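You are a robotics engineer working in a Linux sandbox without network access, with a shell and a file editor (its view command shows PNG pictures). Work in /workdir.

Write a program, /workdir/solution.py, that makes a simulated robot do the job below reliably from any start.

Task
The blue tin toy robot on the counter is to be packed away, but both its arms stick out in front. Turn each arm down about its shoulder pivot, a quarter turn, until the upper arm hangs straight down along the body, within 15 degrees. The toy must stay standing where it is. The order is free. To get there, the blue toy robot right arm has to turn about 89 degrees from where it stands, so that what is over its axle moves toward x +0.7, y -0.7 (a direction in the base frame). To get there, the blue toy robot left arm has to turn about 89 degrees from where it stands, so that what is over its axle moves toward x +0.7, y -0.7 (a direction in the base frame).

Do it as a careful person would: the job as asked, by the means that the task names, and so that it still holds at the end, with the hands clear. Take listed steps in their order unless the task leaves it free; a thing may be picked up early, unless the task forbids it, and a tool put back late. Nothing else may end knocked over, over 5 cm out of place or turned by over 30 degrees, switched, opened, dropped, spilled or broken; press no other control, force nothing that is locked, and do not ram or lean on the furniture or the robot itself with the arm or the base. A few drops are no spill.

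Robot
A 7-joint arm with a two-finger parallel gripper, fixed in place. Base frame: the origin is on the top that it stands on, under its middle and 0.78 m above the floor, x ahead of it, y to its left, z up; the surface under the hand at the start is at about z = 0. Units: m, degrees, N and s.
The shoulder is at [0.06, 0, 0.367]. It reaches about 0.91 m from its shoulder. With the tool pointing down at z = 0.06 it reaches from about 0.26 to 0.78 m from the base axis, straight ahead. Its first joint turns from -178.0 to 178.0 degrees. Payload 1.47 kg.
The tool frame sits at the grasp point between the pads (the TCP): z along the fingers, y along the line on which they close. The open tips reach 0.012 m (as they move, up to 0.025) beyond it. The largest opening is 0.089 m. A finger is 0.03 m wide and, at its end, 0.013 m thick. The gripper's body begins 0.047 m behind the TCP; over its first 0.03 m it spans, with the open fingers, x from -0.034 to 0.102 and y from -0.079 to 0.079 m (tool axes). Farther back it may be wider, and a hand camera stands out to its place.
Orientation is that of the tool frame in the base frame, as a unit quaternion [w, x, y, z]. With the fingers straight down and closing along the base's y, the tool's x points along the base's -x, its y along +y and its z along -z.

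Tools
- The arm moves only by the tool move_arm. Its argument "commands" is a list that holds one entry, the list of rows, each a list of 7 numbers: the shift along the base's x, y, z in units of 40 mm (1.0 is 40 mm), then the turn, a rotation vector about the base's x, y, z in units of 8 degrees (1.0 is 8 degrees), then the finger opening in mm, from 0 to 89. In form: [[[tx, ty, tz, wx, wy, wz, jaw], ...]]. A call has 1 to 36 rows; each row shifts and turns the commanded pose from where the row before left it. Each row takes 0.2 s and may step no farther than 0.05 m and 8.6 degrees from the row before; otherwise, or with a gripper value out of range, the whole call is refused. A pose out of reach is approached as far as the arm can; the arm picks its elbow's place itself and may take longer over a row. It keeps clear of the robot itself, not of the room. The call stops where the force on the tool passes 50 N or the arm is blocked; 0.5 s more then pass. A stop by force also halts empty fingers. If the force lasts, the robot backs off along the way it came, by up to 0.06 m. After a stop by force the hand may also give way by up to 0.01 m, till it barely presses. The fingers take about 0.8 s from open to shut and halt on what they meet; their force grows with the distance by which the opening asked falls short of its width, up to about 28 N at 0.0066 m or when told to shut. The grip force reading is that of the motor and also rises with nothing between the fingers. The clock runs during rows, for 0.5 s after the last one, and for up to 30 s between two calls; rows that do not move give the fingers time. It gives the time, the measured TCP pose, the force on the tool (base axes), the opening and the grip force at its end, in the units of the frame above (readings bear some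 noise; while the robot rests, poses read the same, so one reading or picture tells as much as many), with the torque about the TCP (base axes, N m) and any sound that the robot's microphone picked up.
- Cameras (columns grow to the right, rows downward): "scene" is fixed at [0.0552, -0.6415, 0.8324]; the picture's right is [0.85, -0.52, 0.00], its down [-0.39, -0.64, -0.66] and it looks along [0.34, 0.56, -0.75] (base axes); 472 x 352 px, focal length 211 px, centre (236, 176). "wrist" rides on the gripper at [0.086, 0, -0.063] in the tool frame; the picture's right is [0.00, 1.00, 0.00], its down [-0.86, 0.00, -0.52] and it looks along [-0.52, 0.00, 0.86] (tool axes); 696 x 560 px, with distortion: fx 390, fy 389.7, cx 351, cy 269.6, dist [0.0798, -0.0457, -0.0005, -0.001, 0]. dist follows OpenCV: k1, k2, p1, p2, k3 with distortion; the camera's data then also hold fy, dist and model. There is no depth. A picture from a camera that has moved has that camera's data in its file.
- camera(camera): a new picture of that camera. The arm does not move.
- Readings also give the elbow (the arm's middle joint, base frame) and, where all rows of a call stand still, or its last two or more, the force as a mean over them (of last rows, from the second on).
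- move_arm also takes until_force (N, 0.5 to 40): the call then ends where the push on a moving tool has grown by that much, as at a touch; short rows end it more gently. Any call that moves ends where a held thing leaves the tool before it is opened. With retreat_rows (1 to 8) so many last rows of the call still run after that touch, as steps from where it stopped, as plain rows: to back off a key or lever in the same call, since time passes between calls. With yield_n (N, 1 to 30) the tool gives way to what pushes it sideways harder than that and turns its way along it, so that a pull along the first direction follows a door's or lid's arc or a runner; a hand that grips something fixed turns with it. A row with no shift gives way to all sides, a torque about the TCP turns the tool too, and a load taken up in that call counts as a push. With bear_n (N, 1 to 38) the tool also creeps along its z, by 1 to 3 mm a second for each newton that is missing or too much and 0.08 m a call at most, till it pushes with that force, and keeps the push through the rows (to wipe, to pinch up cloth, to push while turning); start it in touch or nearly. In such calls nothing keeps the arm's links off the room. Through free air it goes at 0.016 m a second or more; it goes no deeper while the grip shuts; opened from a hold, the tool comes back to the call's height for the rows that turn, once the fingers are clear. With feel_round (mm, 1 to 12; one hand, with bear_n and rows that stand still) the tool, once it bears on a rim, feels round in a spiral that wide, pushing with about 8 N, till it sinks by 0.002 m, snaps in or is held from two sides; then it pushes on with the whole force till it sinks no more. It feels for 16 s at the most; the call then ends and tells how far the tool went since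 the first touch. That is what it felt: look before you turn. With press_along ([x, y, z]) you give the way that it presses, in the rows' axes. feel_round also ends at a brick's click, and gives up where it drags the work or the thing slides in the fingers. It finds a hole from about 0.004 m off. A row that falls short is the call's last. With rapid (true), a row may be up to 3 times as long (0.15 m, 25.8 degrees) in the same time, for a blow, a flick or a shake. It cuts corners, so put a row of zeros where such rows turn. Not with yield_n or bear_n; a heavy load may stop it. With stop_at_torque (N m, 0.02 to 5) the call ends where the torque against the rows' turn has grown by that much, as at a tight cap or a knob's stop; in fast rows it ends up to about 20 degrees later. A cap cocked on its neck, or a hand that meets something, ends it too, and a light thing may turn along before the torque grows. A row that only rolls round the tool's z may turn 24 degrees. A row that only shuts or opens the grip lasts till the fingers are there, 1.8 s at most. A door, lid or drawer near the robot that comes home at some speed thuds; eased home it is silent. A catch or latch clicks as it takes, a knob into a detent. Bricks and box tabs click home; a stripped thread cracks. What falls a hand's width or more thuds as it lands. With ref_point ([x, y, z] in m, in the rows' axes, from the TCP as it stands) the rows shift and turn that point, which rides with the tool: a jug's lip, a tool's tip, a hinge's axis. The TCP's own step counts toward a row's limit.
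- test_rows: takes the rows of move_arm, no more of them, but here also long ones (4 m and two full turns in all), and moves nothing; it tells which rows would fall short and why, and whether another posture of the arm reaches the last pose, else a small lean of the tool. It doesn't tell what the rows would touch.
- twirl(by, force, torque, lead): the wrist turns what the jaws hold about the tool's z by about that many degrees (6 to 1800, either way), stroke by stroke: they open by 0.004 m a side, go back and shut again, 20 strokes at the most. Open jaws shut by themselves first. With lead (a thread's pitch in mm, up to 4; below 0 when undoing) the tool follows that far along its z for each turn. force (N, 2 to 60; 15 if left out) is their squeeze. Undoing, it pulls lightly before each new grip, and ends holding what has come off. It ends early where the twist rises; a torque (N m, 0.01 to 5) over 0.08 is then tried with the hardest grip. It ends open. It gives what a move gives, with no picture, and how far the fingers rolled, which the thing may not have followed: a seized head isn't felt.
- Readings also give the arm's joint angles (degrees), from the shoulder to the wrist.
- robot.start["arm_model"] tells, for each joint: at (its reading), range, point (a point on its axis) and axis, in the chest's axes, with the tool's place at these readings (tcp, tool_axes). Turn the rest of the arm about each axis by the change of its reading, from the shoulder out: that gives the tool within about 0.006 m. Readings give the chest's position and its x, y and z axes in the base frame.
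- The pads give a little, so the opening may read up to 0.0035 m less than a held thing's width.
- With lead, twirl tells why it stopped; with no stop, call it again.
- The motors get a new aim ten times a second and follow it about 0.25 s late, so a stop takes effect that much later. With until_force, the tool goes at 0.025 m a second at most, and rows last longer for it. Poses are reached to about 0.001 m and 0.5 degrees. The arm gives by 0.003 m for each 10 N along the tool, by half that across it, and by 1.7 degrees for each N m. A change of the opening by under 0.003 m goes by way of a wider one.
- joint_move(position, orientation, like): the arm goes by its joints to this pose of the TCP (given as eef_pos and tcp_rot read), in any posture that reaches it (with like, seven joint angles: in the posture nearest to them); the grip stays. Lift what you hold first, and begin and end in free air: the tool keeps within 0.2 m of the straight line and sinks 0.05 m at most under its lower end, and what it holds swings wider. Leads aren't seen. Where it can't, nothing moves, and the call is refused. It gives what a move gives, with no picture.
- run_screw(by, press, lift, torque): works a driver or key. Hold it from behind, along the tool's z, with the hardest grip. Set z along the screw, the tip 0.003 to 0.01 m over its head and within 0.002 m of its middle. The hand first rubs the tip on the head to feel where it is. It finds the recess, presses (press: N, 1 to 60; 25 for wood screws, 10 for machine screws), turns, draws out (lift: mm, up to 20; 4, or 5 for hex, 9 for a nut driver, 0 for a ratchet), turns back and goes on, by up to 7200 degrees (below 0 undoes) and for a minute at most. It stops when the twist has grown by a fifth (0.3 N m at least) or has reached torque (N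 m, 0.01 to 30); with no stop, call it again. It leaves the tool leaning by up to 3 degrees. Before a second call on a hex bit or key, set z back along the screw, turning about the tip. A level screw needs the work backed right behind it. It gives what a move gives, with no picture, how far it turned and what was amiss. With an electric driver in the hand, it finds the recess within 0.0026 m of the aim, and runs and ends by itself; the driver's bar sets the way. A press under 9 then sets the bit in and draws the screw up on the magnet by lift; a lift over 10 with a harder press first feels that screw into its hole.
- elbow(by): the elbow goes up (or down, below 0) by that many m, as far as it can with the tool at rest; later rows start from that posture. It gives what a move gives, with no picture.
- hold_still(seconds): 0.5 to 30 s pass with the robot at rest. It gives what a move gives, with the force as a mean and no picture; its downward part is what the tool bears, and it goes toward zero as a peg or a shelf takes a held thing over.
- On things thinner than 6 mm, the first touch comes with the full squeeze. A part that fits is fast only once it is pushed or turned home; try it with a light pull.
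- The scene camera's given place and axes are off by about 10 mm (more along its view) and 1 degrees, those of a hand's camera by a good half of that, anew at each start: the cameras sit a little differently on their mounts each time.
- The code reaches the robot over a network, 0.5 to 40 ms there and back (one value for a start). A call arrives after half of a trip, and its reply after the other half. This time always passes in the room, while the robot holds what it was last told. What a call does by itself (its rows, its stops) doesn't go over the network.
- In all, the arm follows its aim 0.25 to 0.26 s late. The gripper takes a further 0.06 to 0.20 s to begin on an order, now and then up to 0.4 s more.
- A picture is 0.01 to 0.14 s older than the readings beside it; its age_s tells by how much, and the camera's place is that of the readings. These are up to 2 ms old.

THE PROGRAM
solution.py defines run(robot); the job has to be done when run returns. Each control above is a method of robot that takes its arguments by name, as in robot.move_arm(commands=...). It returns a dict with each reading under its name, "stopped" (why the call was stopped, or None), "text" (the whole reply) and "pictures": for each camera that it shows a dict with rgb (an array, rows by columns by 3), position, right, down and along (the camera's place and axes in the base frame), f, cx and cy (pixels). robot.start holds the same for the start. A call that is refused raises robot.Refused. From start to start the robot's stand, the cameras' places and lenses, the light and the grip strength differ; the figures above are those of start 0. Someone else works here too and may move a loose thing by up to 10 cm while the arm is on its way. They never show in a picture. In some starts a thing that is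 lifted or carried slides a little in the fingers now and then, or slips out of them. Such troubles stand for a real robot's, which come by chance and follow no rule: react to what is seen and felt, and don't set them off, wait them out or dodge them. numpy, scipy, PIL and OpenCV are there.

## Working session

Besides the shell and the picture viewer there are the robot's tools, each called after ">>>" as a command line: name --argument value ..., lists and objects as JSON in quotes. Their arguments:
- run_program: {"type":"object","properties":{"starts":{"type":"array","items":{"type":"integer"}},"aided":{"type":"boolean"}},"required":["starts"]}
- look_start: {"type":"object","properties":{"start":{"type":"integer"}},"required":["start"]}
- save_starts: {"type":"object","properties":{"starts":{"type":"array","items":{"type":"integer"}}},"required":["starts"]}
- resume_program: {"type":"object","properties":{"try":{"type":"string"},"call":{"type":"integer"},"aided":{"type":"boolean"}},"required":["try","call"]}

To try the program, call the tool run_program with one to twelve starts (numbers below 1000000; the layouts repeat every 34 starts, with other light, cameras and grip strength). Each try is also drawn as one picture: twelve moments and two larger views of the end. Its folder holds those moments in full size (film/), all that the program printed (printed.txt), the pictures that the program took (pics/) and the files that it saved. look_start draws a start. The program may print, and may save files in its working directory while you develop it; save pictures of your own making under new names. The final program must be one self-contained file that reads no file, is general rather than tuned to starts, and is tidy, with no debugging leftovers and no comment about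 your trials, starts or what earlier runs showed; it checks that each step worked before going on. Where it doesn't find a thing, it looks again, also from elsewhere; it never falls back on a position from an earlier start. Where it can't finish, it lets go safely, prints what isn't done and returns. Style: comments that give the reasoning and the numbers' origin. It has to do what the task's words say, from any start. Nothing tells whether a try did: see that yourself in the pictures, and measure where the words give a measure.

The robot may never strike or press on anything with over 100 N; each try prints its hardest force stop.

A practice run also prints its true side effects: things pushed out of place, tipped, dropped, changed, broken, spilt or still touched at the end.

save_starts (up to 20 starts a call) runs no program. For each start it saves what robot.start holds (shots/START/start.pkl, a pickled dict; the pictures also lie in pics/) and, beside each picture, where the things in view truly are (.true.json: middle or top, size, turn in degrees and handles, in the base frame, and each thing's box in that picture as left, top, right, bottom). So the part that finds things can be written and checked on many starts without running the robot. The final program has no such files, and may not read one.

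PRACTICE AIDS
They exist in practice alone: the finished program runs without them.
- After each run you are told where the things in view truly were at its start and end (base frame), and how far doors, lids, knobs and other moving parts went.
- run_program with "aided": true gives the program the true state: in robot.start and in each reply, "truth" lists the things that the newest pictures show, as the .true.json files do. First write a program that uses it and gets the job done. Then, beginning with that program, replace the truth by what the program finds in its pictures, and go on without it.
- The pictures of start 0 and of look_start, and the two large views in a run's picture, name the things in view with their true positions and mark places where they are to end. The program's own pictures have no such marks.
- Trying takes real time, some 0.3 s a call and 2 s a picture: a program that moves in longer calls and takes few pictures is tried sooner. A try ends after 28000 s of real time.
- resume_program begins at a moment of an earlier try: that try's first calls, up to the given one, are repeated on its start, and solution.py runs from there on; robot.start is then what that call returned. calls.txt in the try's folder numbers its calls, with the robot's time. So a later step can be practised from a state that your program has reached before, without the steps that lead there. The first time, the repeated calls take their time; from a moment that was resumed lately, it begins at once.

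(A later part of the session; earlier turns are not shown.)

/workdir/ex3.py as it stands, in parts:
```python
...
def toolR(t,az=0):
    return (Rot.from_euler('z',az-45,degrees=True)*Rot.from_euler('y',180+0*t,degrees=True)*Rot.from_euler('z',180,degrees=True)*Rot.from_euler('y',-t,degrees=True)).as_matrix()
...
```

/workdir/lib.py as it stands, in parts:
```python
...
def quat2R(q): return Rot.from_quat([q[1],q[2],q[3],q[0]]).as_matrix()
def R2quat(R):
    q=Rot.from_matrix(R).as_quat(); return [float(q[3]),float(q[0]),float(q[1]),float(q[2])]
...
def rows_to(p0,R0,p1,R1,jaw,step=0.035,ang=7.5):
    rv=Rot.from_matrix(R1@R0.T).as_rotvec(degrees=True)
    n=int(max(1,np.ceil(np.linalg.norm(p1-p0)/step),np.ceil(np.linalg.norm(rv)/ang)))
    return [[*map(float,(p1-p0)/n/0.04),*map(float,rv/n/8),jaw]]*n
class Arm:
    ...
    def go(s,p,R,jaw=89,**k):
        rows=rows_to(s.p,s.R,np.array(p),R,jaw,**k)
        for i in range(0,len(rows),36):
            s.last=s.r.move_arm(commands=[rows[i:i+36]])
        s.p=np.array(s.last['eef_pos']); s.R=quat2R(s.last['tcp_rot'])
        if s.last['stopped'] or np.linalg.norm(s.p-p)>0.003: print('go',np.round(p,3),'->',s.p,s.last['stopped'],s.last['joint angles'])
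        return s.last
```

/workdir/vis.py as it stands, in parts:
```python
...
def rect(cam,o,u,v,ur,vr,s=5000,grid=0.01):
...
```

>>> run_program --starts '[7,9,11,15,28,31]' --aided true

```text
start 7: the program ran to its end; ended at 50 s after 41 calls; force stops 0; side effects: none; picture: runs/006_start7/film.png
truly, at the start (base frame, m): blue toy robot right arm middle [0.482, -0.097, 0.203], turned to 89.1 degrees (shut 0.0, open 120.0); blue toy robot left arm middle [0.564, -0.016, 0.203], turned to 89.1 degrees (shut 0.0, open 120.0); lid middle [0.318, 0.474, 0.202], turned -45.0 degrees; spray bottle middle [0.431, 0.346, 0.135], turned -135.0 degrees; conditioner bottle flip lid middle [0.65, 0.141, 0.2], turned to -0.0 degrees (shut 0.0, open 150.0); cotton bud box lid middle [0.293, 0.308, 0.042], turned 45.0 degrees; mouthwash bottle middle [0.318, 0.474, 0.107], turned -45.0 degrees; rubber duck middle [0.559, 0.247, 0.038], turned -115.0 degrees; conditioner bottle middle [0.651, 0.141, 0.097], turned -45.0 degrees; blue toy robot middle [0.503, -0.037, 0.145], turned 45.0 degrees
truly, at the end (base frame, m): blue toy robot right arm middle [0.458, -0.081, 0.177], turned to 25.9 degrees (shut 0.0, open 120.0); blue toy robot left arm middle [0.543, -0.002, 0.175], turned to 6.4 degrees (shut 0.0, open 120.0); blue toy robot middle [0.498, -0.037, 0.145], turned 38.0 degrees; winding key middle [0.421, -0.074, 0.135], turned to -0.0 degrees (shut 0.0, open 360.0); conditioner bottle flip lid middle [0.65, 0.141, 0.2], turned to -0.0 degrees (shut 0.0, open 150.0); conditioner bottle middle [0.651, 0.141, 0.097], turned -45.0 degrees; succulent middle [0.81, 0.018, 0.053], turned -45.0 degrees
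truly, parts that move: blue toy robot right arm turns from 0 (shut) to 120 (open) degrees: 89.1 at the start, 25.9 to 89.1 on the way, 25.9 at the end; blue toy robot left arm turns from 0 (shut) to 120 (open) degrees: 89.1 at the start, 6.4 to 89.1 on the way, 6.4 at the end; conditioner bottle flip lid turns from 0 (shut) to 150 (open) degrees: -0 at the start, -0 to -0 on the way, -0 at the end; winding key turns from 0 (shut) to 360 (open) degrees: -0 at the start, -0 to -0 on the way, -0 at the end; spray bottle trigger turns from 0 (shut) to 20 (open) degrees: -0 at the start, -0 to -0 on the way, -0 at the end
 R 89.1 L 89.1 toy [0.503, -0.037, 0.145] 45.0 0
7.4 [-1.4, -30.5, 1.1, 125.0, 0.5, 85.5, 44.5]
view R 89.1 L 89.1 toy [0.503, -0.037, 0.145] 45.0 0
view R 89.1 L 89.1 toy [0.503, -0.037, 0.145] 45.0 0
view R 89.1 L 89.1 toy [0.503, -0.037, 0.145] 45.0 0
ERR [ 0.004  0.004 -0.   ]
above R 89.1 L 89.1 toy [0.503, -0.037, 0.145] 45.0 0
near R 89.1 L 89.1 toy [0.503, -0.037, 0.145] 45.0 0
None [-0.2, -0.1, -0.2] [ 0.5 -0.4  1.5]
28 R 70.0 L 89.0 toy [0.503, -0.037, 0.145] 45.0 0
None [0.5, -1.7, -0.2] [ 0.3 -0.3  0.1]
56 R 41.5 L 89.0 toy [0.5, -0.035, 0.145] 43.0 1
None [0.2, 0.5, 0.0] [-0.5  0.2  0.1]
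84 R 26.0 L 88.8 toy [0.498, -0.037, 0.145] 37.0 0
off R 26.0 L 88.8 toy [0.498, -0.037, 0.145] 37.0 0
ERR [ 0.004 -0.004  0.   ]
above R 26.0 L 88.8 toy [0.498, -0.037, 0.145] 37.0 0
near R 26.0 L 88.8 toy [0.498, -0.037, 0.145] 37.0 0
None [-0.2, 0.0, 1.4] [-1.9 -2.3 -0.2]
28 R 26.0 L 64.6 toy [0.498, -0.037, 0.145] 38.0 0
None [0.5, 0.6, 0.8] [0.6 0.3 0.5]
56 R 25.9 L 35.3 toy [0.498, -0.037, 0.145] 38.0 0
None [-0.2, 0.1, 0.3] [ 0.4 -0.6  1.5]
84 R 25.9 L 6.4 toy [0.498, -0.037, 0.145] 38.0 0
off R 25.9 L 6.4 toy [0.498, -0.037, 0.145] 38.0 0
view R 25.9 L 6.4 toy [0.498, -0.037, 0.145] 38.0 0
view R 25.9 L 6.4 toy [0.498, -0.037, 0.145] 38.0 0
view R 25.9 L 6.4 toy [0.498, -0.037, 0.145] 38.0 0

start 9: the program ran to its end; ended at 49 s after 41 calls; force stops 0; side effects: none; picture: runs/006_start9/film.png
truly, at the start (base frame, m): blue toy robot right arm middle [0.518, -0.204, 0.203], turned to 89.1 degrees (shut 0.0, open 120.0); blue toy robot left arm middle [0.6, -0.122, 0.203], turned to 89.1 degrees (shut 0.0, open 120.0); winding key middle [0.468, -0.189, 0.135], turned to -0.0 degrees (shut 0.0, open 360.0); blue toy robot middle [0.539, -0.143, 0.145], turned 45.0 degrees
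truly, at the end (base frame, m): blue toy robot right arm middle [0.506, -0.18, 0.175], turned to 3.8 degrees (shut 0.0, open 120.0); blue toy robot left arm middle [0.579, -0.09, 0.178], turned to 28.6 degrees (shut 0.0, open 120.0); blue toy robot middle [0.538, -0.132, 0.145], turned 57.0 degrees; winding key middle [0.478, -0.192, 0.135], turned to -0.0 degrees (shut 0.0, open 360.0); conditioner bottle flip lid middle [0.686, 0.035, 0.2], turned to -0.0 degrees (shut 0.0, open 150.0); conditioner bottle middle [0.686, 0.035, 0.097], turned -45.0 degrees; succulent middle [0.845, -0.089, 0.053], turned -45.0 degrees
truly, parts that move: blue toy robot right arm turns from 0 (shut) to 120 (open) degrees: 89.1 at the start, 3.8 to 89.1 on the way, 3.8 at the end; blue toy robot left arm turns from 0 (shut) to 120 (open) degrees: 89.1 at the start, 22.7 to 89.1 on the way, 28.6 at the end; winding key turns from 0 (shut) to 360 (open) degrees: -0 at the start, -0 to -0 on the way, -0 at the end; conditioner bottle flip lid turns from 0 (shut) to 150 (open) degrees: -0 at the start, -0 to -0 on the way, -0 at the end; spray bottle trigger turns from 0 (shut) to 20 (open) degrees: -0 at the start, -0 to -0 on the way, -0 at the end
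 R 89.1 L 89.1 toy [0.539, -0.143, 0.145] 45.0 0
6.0 [-1.3, -30.4, 0.9, 124.9, 0.6, 85.6, 44.2]
go [ 0.552 -0.156  0.4  ] -> [ 0.5518 -0.1577  0.4022] None [-8.3, 7.4, -10.2, 95.8, 1.3, 77.0, 26.6]
view R 89.1 L 89.1 toy [0.539, -0.143, 0.145] 45.0 0
view R 89.1 L 89.1 toy [0.539, -0.143, 0.145] 45.0 0
go [ 0.608 -0.212  0.33 ] -> [ 0.6085 -0.2101  0.3278] None [-23.3, 61.3, -8.9, 21.6, 16.6, 120.4, 21.3]
view R 89.1 L 89.1 toy [0.539, -0.143, 0.145] 45.0 0
ERR [-0.004  0.004 -0.   ]
above R 89.1 L 89.1 toy [0.539, -0.143, 0.145] 45.0 0
near R 89.1 L 89.1 toy [0.539, -0.143, 0.145] 45.0 0
None [-0.2, -0.7, 0.1] [1.  0.7 0.3]
28 R 64.9 L 89.1 toy [0.539, -0.143, 0.145] 45.0 0
None [0.2, 0.1, 0.2] [-0.5 -0.8  0. ]
56 R 33.3 L 89.0 toy [0.539, -0.143, 0.145] 45.0 0
None [0.0, -1.1, -0.7] [ 0.7 -0.9 -0.4]
84 R 3.8 L 88.9 toy [0.539, -0.143, 0.145] 45.0 0
off R 3.8 L 88.9 toy [0.539, -0.143, 0.145] 45.0 0
ERR [0.004 0.004 0.   ]
above R 3.8 L 88.9 toy [0.539, -0.143, 0.145] 45.0 0
near R 3.8 L 88.9 toy [0.539, -0.143, 0.145] 45.0 0
None [0.4, -0.3, 0.6] [ 0.2 -1.4  0. ]
28 R 3.8 L 68.8 toy [0.539, -0.143, 0.145] 45.0 0
None [0.2, 0.1, 0.3] [0.2 0.1 0.2]
56 R 3.8 L 44.2 toy [0.539, -0.139, 0.145] 50.0 0
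None [0.9, -0.4, 0.7] [ 0.2  1.2 -0. ]
84 R 3.8 L 22.7 toy [0.538, -0.133, 0.145] 57.0 0
off R 3.8 L 28.6 toy [0.538, -0.132, 0.145] 57.0 0
view R 3.8 L 28.6 toy [0.538, -0.132, 0.145] 57.0 0
view R 3.8 L 28.6 toy [0.538, -0.132, 0.145] 57.0 0
view R 3.8 L 28.6 toy [0.538, -0.132, 0.145] 57.0 0

start 11: the program ran to its end; ended at 54 s after 41 calls; force stops 0; side effects: none; picture: runs/006_start11/film.png
truly, at the start (base frame, m): blue toy robot right arm middle [0.518, -0.133, 0.203], turned to 89.1 degrees (shut 0.0, open 120.0); blue toy robot left arm middle [0.6, -0.051, 0.203], turned to 89.1 degrees (shut 0.0, open 120.0); winding key middle [0.468, -0.118, 0.135], turned to -0.0 degrees (shut 0.0, open 360.0); blue toy robot middle [0.539, -0.072, 0.145], turned 45.0 degrees
truly, at the end (base frame, m): blue toy robot right arm middle [0.496, -0.112, 0.175], turned to 2.3 degrees (shut 0.0, open 120.0); blue toy robot left arm middle [0.579, -0.03, 0.175], turned to 3.3 degrees (shut 0.0, open 120.0); blue toy robot middle [0.539, -0.072, 0.145], turned 45.0 degrees; winding key middle [0.468, -0.118, 0.135], turned to -0.0 degrees (shut 0.0, open 360.0); conditioner bottle flip lid middle [0.686, 0.106, 0.2], turned to -0.0 degrees (shut 0.0, open 150.0); conditioner bottle middle [0.686, 0.106, 0.097], turned -45.0 degrees; succulent middle [0.845, -0.018, 0.053], turned -45.0 degrees
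truly, parts that move: blue toy robot right arm turns from 0 (shut) to 120 (open) degrees: 89.1 at the start, 2.3 to 89.1 on the way, 2.3 at the end; blue toy robot left arm turns from 0 (shut) to 120 (open) degrees: 89.1 at the start, 3.3 to 89.1 on the way, 3.3 at the end; winding key turns from 0 (shut) to 360 (open) degrees: -0 at the start, -0 to -0 on the way, -0 at the end; conditioner bottle flip lid turns from 0 (shut) to 150 (open) degrees: -0 at the start, -0 to -0 on the way, -0 at the end; spray bottle trigger turns from 0 (shut) to 20 (open) degrees: -0 at the start, -0 to -0 on the way, -0 at the end
 R 89.1 L 89.1 toy [0.539, -0.072, 0.145] 45.0 0
5.6 [-0.9, -30.7, 0.6, 125.1, 0.5, 85.4, 44.5]
go [ 0.552 -0.085  0.4  ] -> [ 0.5529 -0.0811  0.4017] None [-4.5, 4.0, -5.0, 99.9, 0.3, 76.2, 35.4]
view R 89.1 L 89.1 toy [0.539, -0.072, 0.145] 45.0 0
go [ 0.431 -0.205  0.33 ] -> [ 0.4313 -0.2081  0.3304] None [-22.1, -9.6, -22.5, 131.3, 36.0, 62.3, 72.3]
view R 89.1 L 89.1 toy [0.539, -0.072, 0.145] 45.0 0
view R 89.1 L 89.1 toy [0.539, -0.072, 0.145] 45.0 0
ERR [-0.004 -0.004  0.   ]
go [ 0.544 -0.164  0.349] -> [ 0.5423 -0.1663  0.3475] None [-7.9, 10.9, -13.2, 99.7, 4.6, 74.3, 22.2]
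above R 89.1 L 89.1 toy [0.539, -0.072, 0.145] 45.0 0
go [ 0.54  -0.16   0.289] -> [ 0.5394 -0.1583  0.2927] None [-7.4, 12.0, -12.7, 107.3, 5.2, 65.5, 22.7]
near R 89.1 L 89.1 toy [0.539, -0.072, 0.145] 45.0 0
None [-0.3, -0.6, -0.2] [ 2.8  0.2 -1. ]
28 R 63.7 L 89.1 toy [0.539, -0.072, 0.145] 45.0 0
None [0.1, -0.3, -0.2] [-0.4  0.7 -1. ]
56 R 32.4 L 89.0 toy [0.539, -0.072, 0.145] 45.0 0
None [0.8, -0.3, 0.0] [ 0.   0.3 -1.5]
84 R 2.3 L 88.9 toy [0.539, -0.072, 0.145] 45.0 0
off R 2.3 L 88.9 toy [0.539, -0.072, 0.145] 45.0 0
ERR [-0.004 -0.004  0.   ]
above R 2.3 L 88.9 toy [0.539, -0.072, 0.145] 45.0 0
near R 2.3 L 88.9 toy [0.539, -0.072, 0.145] 45.0 0
None [-0.2, 0.1, 0.2] [-0.5  0.4  0.4]
28 R 2.3 L 64.9 toy [0.539, -0.072, 0.145] 45.0 0
None [-0.4, -0.2, 1.2] [ 1.8 -1.1 -0.1]
56 R 2.3 L 33.7 toy [0.539, -0.072, 0.145] 45.0 0
None [0.5, 0.1, -0.2] [-1.3  0.2  0.2]
84 R 2.3 L 3.3 toy [0.539, -0.072, 0.145] 45.0 0
off R 2.3 L 3.3 toy [0.539, -0.072, 0.145] 45.0 0
view R 2.3 L 3.3 toy [0.539, -0.072, 0.145] 45.0 0
view R 2.3 L 3.3 toy [0.539, -0.072, 0.145] 45.0 0
view R 2.3 L 3.3 toy [0.539, -0.072, 0.145] 45.0 0

start 15: the program ran to its end; ended at 51 s after 41 calls; force stops 0; side effects: none; picture: runs/006_start15/film.png
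truly, at the start (base frame, m): blue toy robot right arm middle [0.518, -0.133, 0.203], turned to 89.1 degrees (shut 0.0, open 120.0); blue toy robot left arm middle [0.6, -0.051, 0.203], turned to 89.1 degrees (shut 0.0, open 120.0); winding key middle [0.468, -0.118, 0.135], turned to -0.0 degrees (shut 0.0, open 360.0); blue toy robot middle [0.539, -0.072, 0.145], turned 45.0 degrees; conditioner bottle flip lid middle [0.686, 0.106, 0.2], turned to -0.0 degrees (shut 0.0, open 150.0); hairbrush middle [0.34, 0.098, 0.02], turned -143.0 degrees; conditioner bottle middle [0.686, 0.106, 0.097], turned -45.0 degrees; lid middle [0.198, 0.127, 0.048], turned -45.0 degrees; spray bottle middle [0.467, 0.311, 0.135], turned -135.0 degrees; body butter jar middle [0.198, 0.127, 0.025], turned -45.0 degrees; rubber duck middle [0.594, 0.212, 0.038], turned -115.0 degrees; cotton bud box lid middle [0.329, 0.272, 0.042], turned 45.0 degrees
truly, at the end (base frame, m): blue toy robot right arm middle [0.503, -0.111, 0.175], turned to 2.8 degrees (shut 0.0, open 120.0); blue toy robot left arm middle [0.584, -0.028, 0.178], turned to 28.5 degrees (shut 0.0, open 120.0); blue toy robot middle [0.54, -0.067, 0.145], turned 52.0 degrees; winding key middle [0.475, -0.121, 0.135], turned to -0.0 degrees (shut 0.0, open 360.0); conditioner bottle flip lid middle [0.686, 0.106, 0.2], turned to -0.0 degrees (shut 0.0, open 150.0); conditioner bottle middle [0.686, 0.106, 0.097], turned -45.0 degrees; succulent middle [0.845, -0.018, 0.053], turned -45.0 degrees
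truly, parts that move: blue toy robot right arm turns from 0 (shut) to 120 (open) degrees: 89.1 at the start, 2.8 to 89.1 on the way, 2.8 at the end; blue toy robot left arm turns from 0 (shut) to 120 (open) degrees: 89.1 at the start, 25.7 to 89.1 on the way, 28.5 at the end; winding key turns from 0 (shut) to 360 (open) degrees: -0 at the start, -0 to -0 on the way, -0 at the end; conditioner bottle flip lid turns from 0 (shut) to 150 (open) degrees: -0 at the start, -0 to -0 on the way, -0 at the end; spray bottle trigger turns from 0 (shut) to 20 (open) degrees: -0 at the start, -0 to -0 on the way, -0 at the end
 R 89.1 L 89.1 toy [0.539, -0.072, 0.145] 45.0 0
6.8 [-0.3, -30.7, 0.4, 125.1, -0.1, 85.5, 45.2]
view R 89.1 L 89.1 toy [0.539, -0.072, 0.145] 45.0 0
view R 89.1 L 89.1 toy [0.539, -0.072, 0.145] 45.0 0
view R 89.1 L 89.1 toy [0.539, -0.072, 0.145] 45.0 0
ERR [-0.004  0.004  0.   ]
above R 89.1 L 89.1 toy [0.539, -0.072, 0.145] 45.0 0
near R 89.1 L 89.1 toy [0.539, -0.072, 0.145] 45.0 0
None [0.2, 0.6, -0.2] [-0.5 -0.2 -1. ]
28 R 63.2 L 89.1 toy [0.539, -0.072, 0.145] 45.0 0
None [0.3, -0.1, 0.7] [ 0.4 -0.2  1.1]
56 R 34.3 L 89.0 toy [0.539, -0.072, 0.145] 45.0 0
None [0.5, -0.1, 0.7] [-0.5  0.2 -0.9]
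84 R 2.8 L 88.9 toy [0.539, -0.072, 0.145] 45.0 0
off R 2.8 L 88.9 toy [0.539, -0.072, 0.145] 45.0 0
ERR [ 0.004 -0.004  0.   ]
above R 2.8 L 88.9 toy [0.539, -0.072, 0.145] 45.0 0
near R 2.8 L 88.9 toy [0.539, -0.072, 0.145] 45.0 0
None [1.1, -0.8, 0.4] [ 0.4 -0.3  0.4]
28 R 2.8 L 69.1 toy [0.539, -0.072, 0.145] 45.0 0
None [0.5, -1.1, 0.9] [-0.1 -0.1 -0.5]
56 R 2.8 L 43.0 toy [0.538, -0.069, 0.145] 48.0 0
None [-0.4, -0.4, 0.3] [-0.   0.1 -0. ]
84 R 2.8 L 25.7 toy [0.54, -0.067, 0.145] 52.0 0
off R 2.8 L 28.5 toy [0.54, -0.067, 0.145] 52.0 0
view R 2.8 L 28.5 toy [0.54, -0.067, 0.145] 52.0 0
view R 2.8 L 28.5 toy [0.54, -0.067, 0.145] 52.0 0
view R 2.8 L 28.5 toy [0.54, -0.067, 0.145] 52.0 0

start 28: the program ran to its end; ended at 50 s after 41 calls; force stops 0; side effects: none; picture: runs/006_start28/film.png
truly, at the start (base frame, m): blue toy robot right arm middle [0.518, -0.133, 0.203], turned to 89.1 degrees (shut 0.0, open 120.0); blue toy robot left arm middle [0.6, -0.051, 0.203], turned to 89.1 degrees (shut 0.0, open 120.0); spray bottle trigger middle [0.493, 0.337, 0.225], turned to -0.0 degrees (shut 0.0, open 20.0); lid middle [0.354, 0.438, 0.202], turned -45.0 degrees; spray bottle middle [0.467, 0.311, 0.135], turned -135.0 degrees; mouthwash bottle middle [0.354, 0.438, 0.107], turned -45.0 degrees; cotton bud box lid middle [0.329, 0.272, 0.042], turned 45.0 degrees; conditioner bottle flip lid middle [0.686, 0.106, 0.2], turned to -0.0 degrees (shut 0.0, open 150.0); cotton bud box middle [0.329, 0.272, 0.02], turned 45.0 degrees; rubber duck middle [0.594, 0.212, 0.038], turned -115.0 degrees
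truly, at the end (base frame, m): blue toy robot right arm middle [0.504, -0.11, 0.175], turned to 3.0 degrees (shut 0.0, open 120.0); blue toy robot left arm middle [0.585, -0.025, 0.181], turned to 38.3 degrees (shut 0.0, open 120.0); blue toy robot middle [0.539, -0.064, 0.145], turned 55.0 degrees; winding key middle [0.477, -0.121, 0.135], turned to -0.0 degrees (shut 0.0, open 360.0); conditioner bottle flip lid middle [0.686, 0.106, 0.2], turned to -0.0 degrees (shut 0.0, open 150.0); conditioner bottle middle [0.686, 0.106, 0.097], turned -45.0 degrees; succulent middle [0.845, -0.018, 0.053], turned -45.0 degrees
truly, parts that move: blue toy robot right arm turns from 0 (shut) to 120 (open) degrees: 89.1 at the start, 3 to 89.1 on the way, 3 at the end; blue toy robot left arm turns from 0 (shut) to 120 (open) degrees: 89.1 at the start, 23.2 to 89.1 on the way, 38.3 at the end; spray bottle trigger turns from 0 (shut) to 20 (open) degrees: -0 at the start, -0 to -0 on the way, -0 at the end; conditioner bottle flip lid turns from 0 (shut) to 150 (open) degrees: -0 at the start, -0 to -0 on the way, -0 at the end; winding key turns from 0 (shut) to 360 (open) degrees: -0 at the start, -0 to -0 on the way, -0 at the end
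 R 89.1 L 89.1 toy None None None
7.5 [-1.3, -30.5, 1.0, 125.0, 0.4, 85.6, 44.9]
go [ 0.552 -0.085  0.4  ] -> [ 0.5539 -0.086   0.402 ] None [-5.0, 4.5, -5.1, 99.2, 0.3, 76.6, 34.6]
view R 89.1 L 89.1 toy [0.539, -0.072, 0.145] 45.0 0
view R 89.1 L 89.1 toy [0.539, -0.072, 0.145] 45.0 0
view R 89.1 L 89.1 toy [0.539, -0.072, 0.145] 45.0 0
ERR [-0.004  0.004 -0.   ]
above R 89.1 L 89.1 toy [0.539, -0.072, 0.145] 45.0 0
go [ 0.546 -0.154  0.289] -> [ 0.5471 -0.1572  0.2899] None [-7.2, 13.6, -12.6, 105.7, 5.3, 65.7, 23.1]
near R 89.1 L 89.1 toy [0.539, -0.072, 0.145] 45.0 0
None [0.2, -0.5, 0.8] [ 0.3  0.9 -0.4]
28 R 63.8 L 89.0 toy [0.539, -0.072, 0.145] 45.0 0
None [0.6, -0.3, -0.3] [-0.3  0.6  0.7]
56 R 33.9 L 89.0 toy [0.539, -0.072, 0.145] 45.0 0
None [-0.2, 0.2, -0.3] [-0.2  0.4 -0.6]
84 R 3.0 L 88.9 toy [0.539, -0.072, 0.145] 45.0 0
off R 3.0 L 88.9 toy [0.539, -0.072, 0.145] 45.0 0
go [ 0.55  -0.158  0.349] -> [ 0.5463 -0.1589  0.3493] None [-8.0, 11.0, -12.1, 99.1, 4.3, 74.6, 23.9]
ERR [0.004 0.004 0.   ]
above R 3.0 L 88.9 toy [0.539, -0.072, 0.145] 45.0 0
go [ 0.633 -0.08   0.289] -> [ 0.6356 -0.0791  0.2881] None [-2.8, 26.7, -7.9, 87.1, 7.0, 70.7, 32.3]
near R 3.0 L 88.9 toy [0.539, -0.072, 0.145] 45.0 0
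None [1.1, 0.6, -1.1] [-0.8 -2.7 -0.2]
28 R 3.0 L 68.9 toy [0.539, -0.072, 0.145] 45.0 0
None [1.0, -0.4, -0.3] [-0.2  1.6  1.2]
56 R 3.0 L 45.0 toy [0.539, -0.068, 0.145] 50.0 0
None [0.9, -0.2, -0.3] [ 2.5 -0.8  0.8]
84 R 3.0 L 23.2 toy [0.538, -0.064, 0.145] 55.0 0
off R 3.0 L 38.3 toy [0.539, -0.064, 0.145] 55.0 0
view R 3.0 L 38.3 toy [0.539, -0.064, 0.145] 55.0 0
go [ 0.431 -0.205  0.33 ] -> [ 0.4287 -0.2036  0.3303] None [-19.3, -10.7, -24.9, 132.3, 35.4, 61.9, 72.6]
view R 3.0 L 38.3 toy [0.539, -0.064, 0.145] 55.0 0
go [ 0.608 -0.142  0.33 ] -> [ 0.6115 -0.1416  0.3312] None [-13.8, 44.6, -11.1, 51.3, 17.5, 107.6, 23.3]
view R 3.0 L 38.3 toy [0.539, -0.064, 0.145] 55.0 0

start 31: the program ran to its end; ended at 49 s after 41 calls; force stops 0; side effects: none; picture: runs/006_start31/film.png
truly, at the start (base frame, m): blue toy robot right arm middle [0.518, -0.133, 0.203], turned to 89.1 degrees (shut 0.0, open 120.0); blue toy robot left arm middle [0.6, -0.051, 0.203], turned to 89.1 degrees (shut 0.0, open 120.0); conditioner bottle flip lid middle [0.686, 0.106, 0.2], turned to -0.0 degrees (shut 0.0, open 150.0); blue toy robot middle [0.539, -0.072, 0.145], turned 45.0 degrees; winding key middle [0.468, -0.118, 0.135], turned to -0.0 degrees (shut 0.0, open 360.0); conditioner bottle middle [0.686, 0.106, 0.097], turned -45.0 degrees; spray bottle middle [0.467, 0.311, 0.135], turned -135.0 degrees; rubber duck middle [0.594, 0.212, 0.038], turned -115.0 degrees; hairbrush middle [0.34, 0.098, 0.02], turned -143.0 degrees; cotton bud box lid middle [0.329, 0.272, 0.042], turned 45.0 degrees; cotton bud middle [0.347, 0.254, 0.006], turned 45.0 degrees; lid middle [0.354, 0.438, 0.202], turned -45.0 degrees; cotton bud box middle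 [0.329, 0.272, 0.02], turned 45.0 degrees; lid middle [0.198, 0.127, 0.048], turned -45.0 degrees; body butter jar middle [0.198, 0.127, 0.025], turned -45.0 degrees; mouthwash bottle middle [0.354, 0.438, 0.107], turned -45.0 degrees
truly, at the end (base frame, m): blue toy robot right arm middle [0.487, -0.112, 0.177], turned to 25.3 degrees (shut 0.0, open 120.0); blue toy robot left arm middle [0.593, -0.062, 0.208], turned to 98.7 degrees (shut 0.0, open 120.0); blue toy robot middle [0.529, -0.072, 0.145], turned 34.0 degrees; winding key middle [0.451, -0.103, 0.135], turned to -0.0 degrees (shut 0.0, open 360.0); conditioner bottle flip lid middle [0.686, 0.106, 0.2], turned to -0.0 degrees (shut 0.0, open 150.0); conditioner bottle middle [0.686, 0.106, 0.097], turned -45.0 degrees; succulent middle [0.845, -0.018, 0.053], turned -45.0 degrees
truly, parts that move: blue toy robot right arm turns from 0 (shut) to 120 (open) degrees: 89.1 at the start, 20.8 to 89.1 on the way, 25.3 at the end; blue toy robot left arm turns from 0 (shut) to 120 (open) degrees: 89.1 at the start, 70.2 to 98.7 on the way, 98.7 at the end; conditioner bottle flip lid turns from 0 (shut) to 150 (open) degrees: -0 at the start, -0 to -0 on the way, -0 at the end; winding key turns from 0 (shut) to 360 (open) degrees: -0 at the start, -0 to -0 on the way, -0 at the end; spray bottle trigger turns from 0 (shut) to 20 (open) degrees: -0 at the start, -0 to -0 on the way, -0 at the end
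 R 89.1 L 89.1 toy [0.539, -0.072, 0.145] 45.0 0
6.9 [-0.4, -30.5, 0.1, 125.0, 0.4, 85.5, 44.8]
view R 89.1 L 89.1 toy [0.539, -0.072, 0.145] 45.0 0
view R 89.1 L 89.1 toy [0.539, -0.072, 0.145] 45.0 0
view R 89.1 L 89.1 toy [0.539, -0.072, 0.145] 45.0 0
ERR [ 0.004 -0.004  0.   ]
go [ 0.55  -0.169  0.349] -> [ 0.5482 -0.1715  0.3458] None [-7.7, 12.5, -14.0, 97.9, 5.2, 74.7, 21.9]
above R 89.1 L 89.1 toy [0.539, -0.072, 0.145] 45.0 0
go [ 0.546 -0.166  0.289] -> [ 0.5472 -0.1631  0.2918] None [-7.1, 13.9, -13.5, 105.1, 5.7, 66.1, 22.1]
near R 89.1 L 89.1 toy [0.539, -0.072, 0.145] 45.0 0
None [-0.2, -0.1, -1.3] [ 0.4 -1.7 -0.1]
28 R 68.8 L 89.0 toy [0.539, -0.072, 0.145] 45.0 0
None [-0.4, -0.6, -0.2] [ 0.5 -0.4  0.3]
56 R 42.6 L 89.0 toy [0.535, -0.07, 0.145] 43.0 1
None [-0.2, 0.1, 0.8] [ 0.1  0.4 -0.6]
84 R 20.8 L 88.8 toy [0.529, -0.071, 0.145] 34.0 0
off R 25.4 L 88.8 toy [0.529, -0.071, 0.145] 34.0 0
go [ 0.55  -0.169  0.349] -> [ 0.5494 -0.1671  0.3468] None [-8.3, 12.7, -12.9, 97.3, 5.2, 75.4, 22.6]
ERR [ 0.004  0.004 -0.   ]
above R 25.4 L 88.8 toy [0.529, -0.071, 0.145] 34.0 0
go [ 0.633 -0.08   0.289] -> [ 0.6345 -0.0823  0.2906] None [-2.5, 26.7, -8.6, 86.7, 7.0, 71.4, 32.3]
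near R 25.4 L 88.8 toy [0.529, -0.071, 0.145] 34.0 0
None [0.1, -0.1, 0.5] [-2.3  1.3 -1.2]
28 R 25.4 L 88.8 toy [0.529, -0.071, 0.145] 34.0 0
None [0.2, 0.3, -0.2] [ 0.7 -0.6  0.3]
56 R 25.4 L 88.8 toy [0.529, -0.071, 0.145] 34.0 0
None [0.8, 0.4, -0.2] [-0.3 -0.3  1.4]
84 R 25.4 L 70.2 toy [0.524, -0.063, 0.147] 34.0 4
off R 25.3 L 89.7 toy [0.529, -0.071, 0.145] 34.0 0
go [ 0.636 -0.084  0.349] -> [ 0.6383 -0.0863  0.3479] None [-3.5, 25.7, -8.2, 78.8, 6.4, 79.5, 32.8]
view R 25.3 L 98.7 toy [0.529, -0.072, 0.145] 34.0 0
go [ 0.431 -0.205  0.33 ] -> [ 0.4294 -0.2017  0.3281] None [-18.7, -10.9, -25.2, 132.9, 35.5, 61.2, 73.1]
view R 25.3 L 98.7 toy [0.529, -0.072, 0.145] 34.0 0
view R 25.3 L 98.7 toy [0.529, -0.072, 0.145] 34.0 0
```

```bash
cd /workdir; python - <<'E'
from vis import *
from lib import quat2R
ims=[]
for s in (2,27):
    d=pickle.load(open(f'shots/{s}/start.pkl','rb')); R=quat2R(d['tcp_rot']); p=np.array(d['eef_pos']); c=d['pictures']['wrist']
    print(R.T@(c['position']-p), R.T@c['along'], R.T@c['right'])
    c['rgb']=(255*(c['rgb']/255.)**0.6).astype(np.uint8)
    for sg in (1,-1): ims.append(rect(c,p+sg*0.0443*R[:,1],R[:,0],R[:,2],(-0.03,0.03),(-0.04,0.03),s=6000)[:415,:355])
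sh=pickle.load(open('runs/006_start28/shots.pkl','rb'))
row=np.hstack([cv2.resize((255*(sh[i]['pictures']['wrist']['rgb'][::-1,::-1,::-1][150:340,265:425]/255.)**0.55).astype(np.uint8),(355,415),interpolation=cv2.INTER_CUBIC) for i in (10,11,12,13)])
cv2.imwrite('a.png',np.vstack([np.hstack(ims),row]))
E
```

```text
[ 0.0854  0.0001 -0.0633] [-5.159e-01 -3.000e-04  8.566e-01] [-1.6e-03  1.0e+00 -6.0e-04]
[ 0.0855007  0.0002022 -0.0634007] [-5.16101055e-01  8.45202110e-04  8.56501055e-01] [ 3.0000180e-04  1.0000018e+00 -8.0000180e-04]
```

View /workdir/a.png

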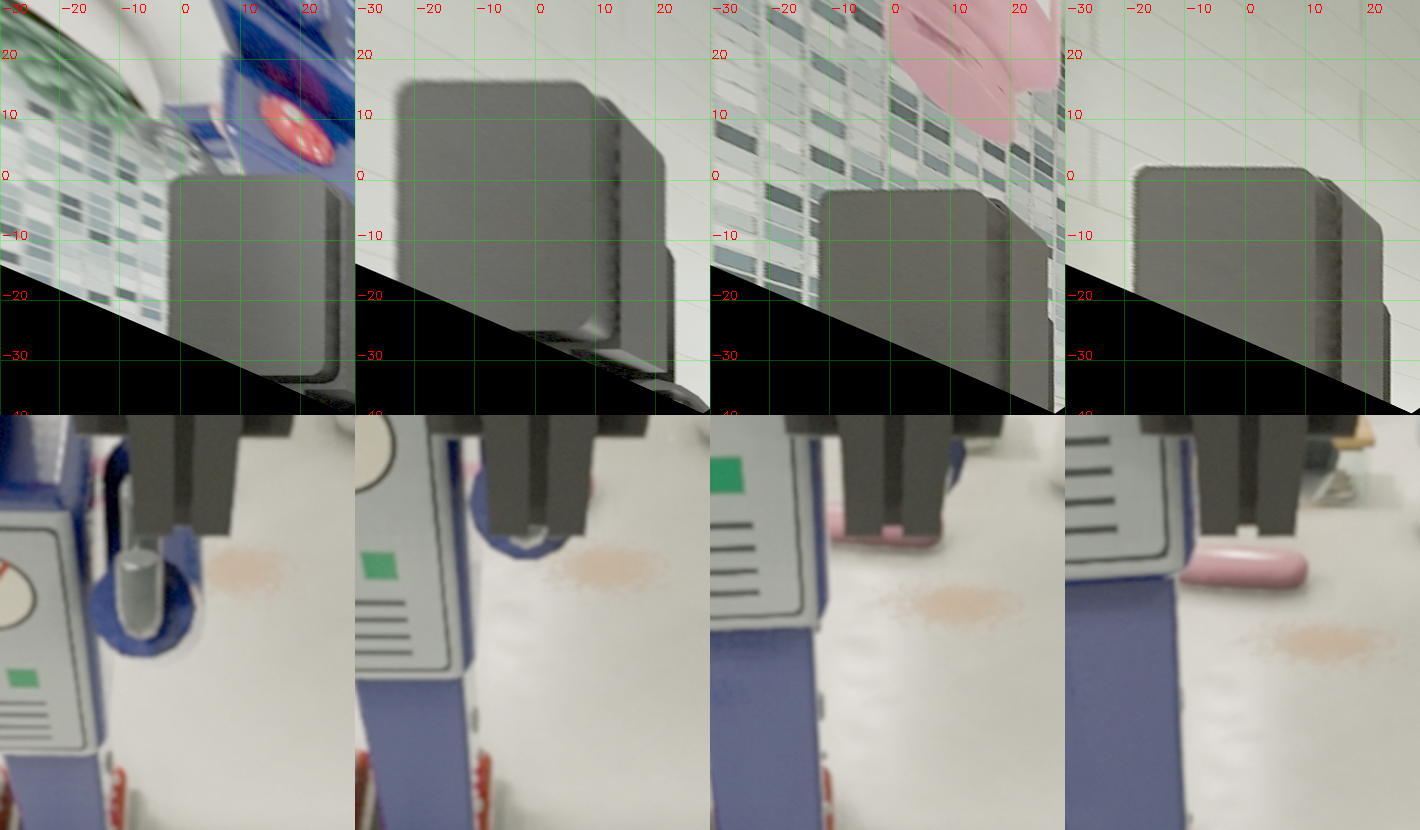

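```bash
cd /workdir; cat > env.py <<'E'
from vis import *
from lib import quat2R
import glob,sys
im=np.full((800,900,3),255,np.uint8); S=14
px=lambda q:(int((q[0]-35)*S),int((62-q[1])*S))
for g in range(40,100,10): cv2.line(im,px((g,0)),px((g,70)),(220,220,220)); cv2.putText(im,str(g),px((g,6)),0,.5,0)
for g in range(10,70,10): cv2.line(im,px((0,g)),px((100,g)),(220,220,220)); cv2.putText(im,str(g),px((36,g)),0,.5,0)
cv2.circle(im,px((65,36)),14*S,(0,0,0)); cv2.circle(im,px((65,36)),9*S,(0,0,0))
for f in sum([glob.glob(a+'/shots.pkl') for a in sys.argv[1:]],[]):
    for s in pickle.load(open(f,'rb')):
        T={t['name']:t for t in s['truth']}
        if T['blue toy robot']['yaw']!=45 or T['blue toy robot']['tilt']: continue
        p=np.array(s['arm']['eef_pos']); R=quat2R(s['arm']['tcp_rot'])
        for n in ('right','left'):
            t=T.get(f'blue toy robot {n} arm')
            if not t: continue
            d=p-t['pivot']
            if abs(d@L)>0.01 or t['now']>88.5 or s.get('tag')=='off': continue
            ph=np.radians(89.1-t['now']); M=np.array([[np.cos(ph),-np.sin(ph)],[np.sin(ph),np.cos(ph)]])
            q=[M@np.array([v@F,v[2]])*1000 for v in (d+R@[-.015,0,0],d+R@[-.015,0,.0245],d+R@[.015,0,.0245],d+R@[.015,0,0])]
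            col=cv2.applyColorMap(np.uint8([[ph/1.57*255]]),cv2.COLORMAP_JET)[0,0].tolist()
            cv2.polylines(im,[np.int32([px(v) for v in q])],False,col)
cv2.imwrite('a.png',im)
E
python env.py 'runs/005*' 'runs/006*'
```

```text
(no output)
```

View /workdir/a.png

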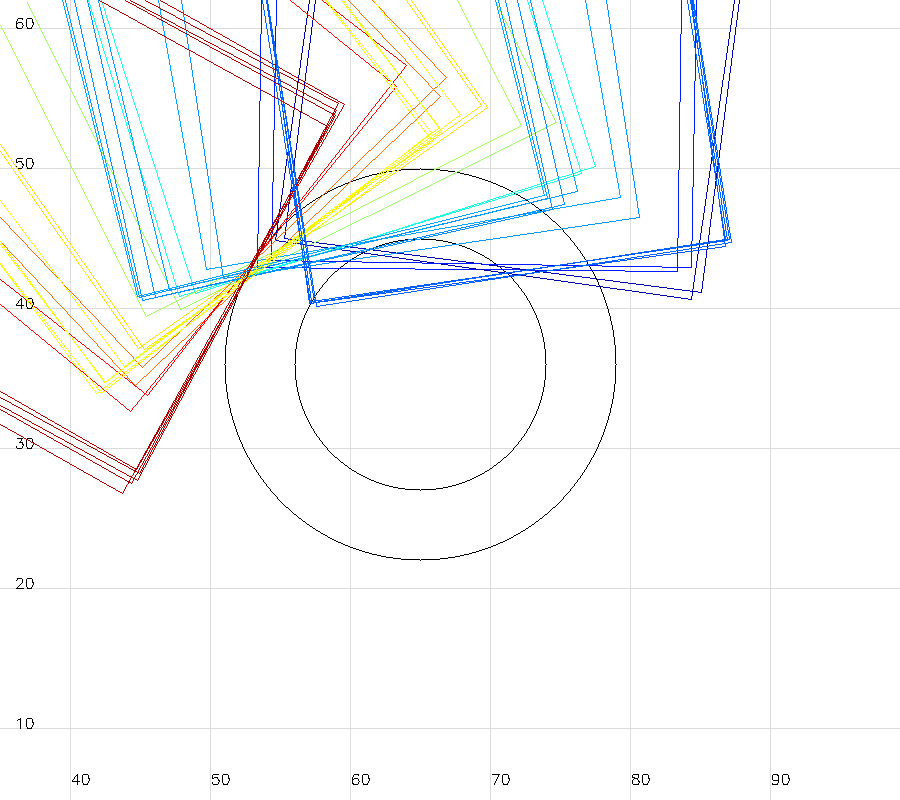

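```bash
cd /workdir; cat > ex4.py <<'E'
def run(robot):
    a=Arm(robot)
    az=np.arctan2(a.p[1],a.p[0])
    a.go([a.p[0],a.p[1],0.45],a.R)
    hub=np.array([0.38,0,0.45])
    a.go(hub,Rot.from_euler('z',-az).as_matrix()@a.R)
    r=robot.joint_move(position=list(map(float,hub)),orientation=R2quat(toolR(0)),like=[0,-15,0,115,0,80,45])
    print(np.round((np.array(r['eef_pos'])-hub)*1000,1))
    p,R=hub,toolR(0)
    def rep(tag,r):
        print(tag,np.round((np.array(r['eef_pos'])-p)*1000,1),np.round(Rot.from_matrix(quat2R(r['tcp_rot'])@R.T).as_rotvec(degrees=True),2),r['t'])
    for tgt,t,step in [([0.55,-0.15,0.40],0,0.035),([0.55,-0.15,0.36],5,0.015),([0.6,-0.1,0.38],20,0.035),([0.6,-0.1,0.35],20,0.005),([0.6,-0.11,0.35],20,0.005),([0.55,-0.15,0.40],0,0.035)]:
        tgt=np.array(tgt); r=robot.move_arm(commands=[rows_to(p,R,tgt,toolR(t),0,step=step)]); p,R=tgt,toolR(t); rep('move',r)
        r=robot.hold_still(seconds=1); rep('  hold',r)
        r=robot.move_arm(commands=[[[0,0,0,0,0,0,0]]*2]); rep('  zero',r)
E
(cat lib.py; sed -n 1,3p ex3.py; cat ex4.py) > solution.py
```

```text
(no output)
```

>>> run_program --starts '[11]'

```text
start 11: the program ran to its end; ended at 29 s after 21 calls; force stops 0; side effects: none; picture: runs/007_start11/film.png
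truly, at the start (base frame, m): blue toy robot right arm middle [0.518, -0.133, 0.203], turned to 89.1 degrees (shut 0.0, open 120.0); blue toy robot left arm middle [0.6, -0.051, 0.203], turned to 89.1 degrees (shut 0.0, open 120.0); winding key middle [0.468, -0.118, 0.135], turned to -0.0 degrees (shut 0.0, open 360.0); blue toy robot middle [0.539, -0.072, 0.145], turned 45.0 degrees
truly, at the end (base frame, m): blue toy robot right arm middle [0.518, -0.133, 0.203], turned to 89.1 degrees (shut 0.0, open 120.0); blue toy robot left arm middle [0.6, -0.051, 0.203], turned to 89.1 degrees (shut 0.0, open 120.0); blue toy robot middle [0.539, -0.072, 0.145], turned 45.0 degrees; winding key middle [0.468, -0.118, 0.135], turned to -0.0 degrees (shut 0.0, open 360.0); conditioner bottle flip lid middle [0.686, 0.106, 0.2], turned to -0.0 degrees (shut 0.0, open 150.0); conditioner bottle middle [0.686, 0.106, 0.097], turned -45.0 degrees
truly, parts that move: blue toy robot right arm turns from 0 (shut) to 120 (open) degrees: 89.1 at the start, 89.1 to 89.1 on the way, 89.1 at the end; blue toy robot left arm turns from 0 (shut) to 120 (open) degrees: 89.1 at the start, 89.1 to 89.1 on the way, 89.1 at the end; winding key turns from 0 (shut) to 360 (open) degrees: -0 at the start, -0 to -0 on the way, -0 at the end; conditioner bottle flip lid turns from 0 (shut) to 150 (open) degrees: -0 at the start, -0 to -0 on the way, -0 at the end
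[ 0.2 -0.1 -0.1]
move [0.  3.3 0. ] [-0.04 -0.11  0.23] 7.5
  hold [0.  3.5 0.2] [ 0.02 -0.26  0.23] 9.1
  zero [0.  3.5 0.2] [ 0.02 -0.26  0.23] 10.0
move [-0.2 -0.7  0.6] [-0.23 -0.06  0.04] 11.1
  hold [-0.4 -0.5  0.4] [-0.23 -0.06  0.04] 12.7
  zero [-0.3 -0.5  0.4] [-0.23 -0.06  0.04] 13.6
move [-2.7  1.   1.5] [ 0.14 -0.11 -0.04] 14.9
  hold [-2.9  0.7  1.4] [ 0.14 -0.11 -0.04] 16.4
  zero [-2.9  0.7  1.4] [ 0.14 -0.11 -0.04] 17.3
move [0.3 1.1 0.9] [ 0.14 -0.11 -0.04] 19.2
  hold [0.3 1.  0.8] [ 0.14 -0.11 -0.04] 20.8
  zero [0.3 1.  0.8] [ 0.14 -0.11 -0.04] 21.7
move [ 0.2 -0.7  0.2] [ 0.14 -0.11 -0.04] 22.6
  hold [ 0.2 -0.3  0.4] [ 0.14 -0.11 -0.04] 24.1
  zero [ 0.2 -0.3  0.4] [ 0.14 -0.11 -0.04] 25.1
move [ 0.7  1.7 -1.2] [ 0.21 -0.09 -0.13] 26.2
  hold [ 1.1  1.7 -1. ] [ 0.11 -0.04 -0.13] 27.7
  zero [ 1.1  1.7 -1. ] [ 0.11 -0.04 -0.13] 28.6
```

```bash
cd /workdir; cat > bl.py <<'E'
import numpy as np,cv2
def blueness(rgb):
    im=cv2.GaussianBlur(rgb.astype(np.float32),(0,0),0.8)
    flat=im[::4,::4].reshape(-1,3)
    white=np.median(flat[flat.sum(1)>=np.median(flat.sum(1))],axis=0)
    r,g,b=np.moveaxis(im/white,2,0)
    return (b-g-np.abs(r-g))/(b+0.08)
E
python - <<'E'
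from bl import *
import pickle,glob
ims=[];o=[]
for s,i in [(7,0),(9,1),(11,2),(15,3),(28,15),(31,16)]:
    c=pickle.load(open(f'runs/006_start{s}/shots.pkl','rb'))[i]['pictures']['wrist']
    b=blueness(c['rgb']); f=lambda a:cv2.resize(a[::-1,::-1],None,fx=.5,fy=.5,interpolation=cv2.INTER_AREA)
    ims.append(f(cv2.applyColorMap(np.uint8(np.clip(b/0.6,0,1)*255),cv2.COLORMAP_JET))); o.append(f(c['rgb'][:,:,::-1]))
sc=[]
for s in (0,9,11,14,6,28):
    c=pickle.load(open(f'shots/{s}/start.pkl','rb'))['pictures']['scene']
    sc.append(cv2.resize(cv2.applyColorMap(np.uint8(np.clip(blueness(c['rgb'])/0.6,0,1)*255),cv2.COLORMAP_JET),(348,260),interpolation=cv2.INTER_AREA))
cv2.imwrite('a.png',np.vstack([np.hstack(o),np.hstack(ims),np.hstack(sc)]))
E
```

```text
(no output)
```

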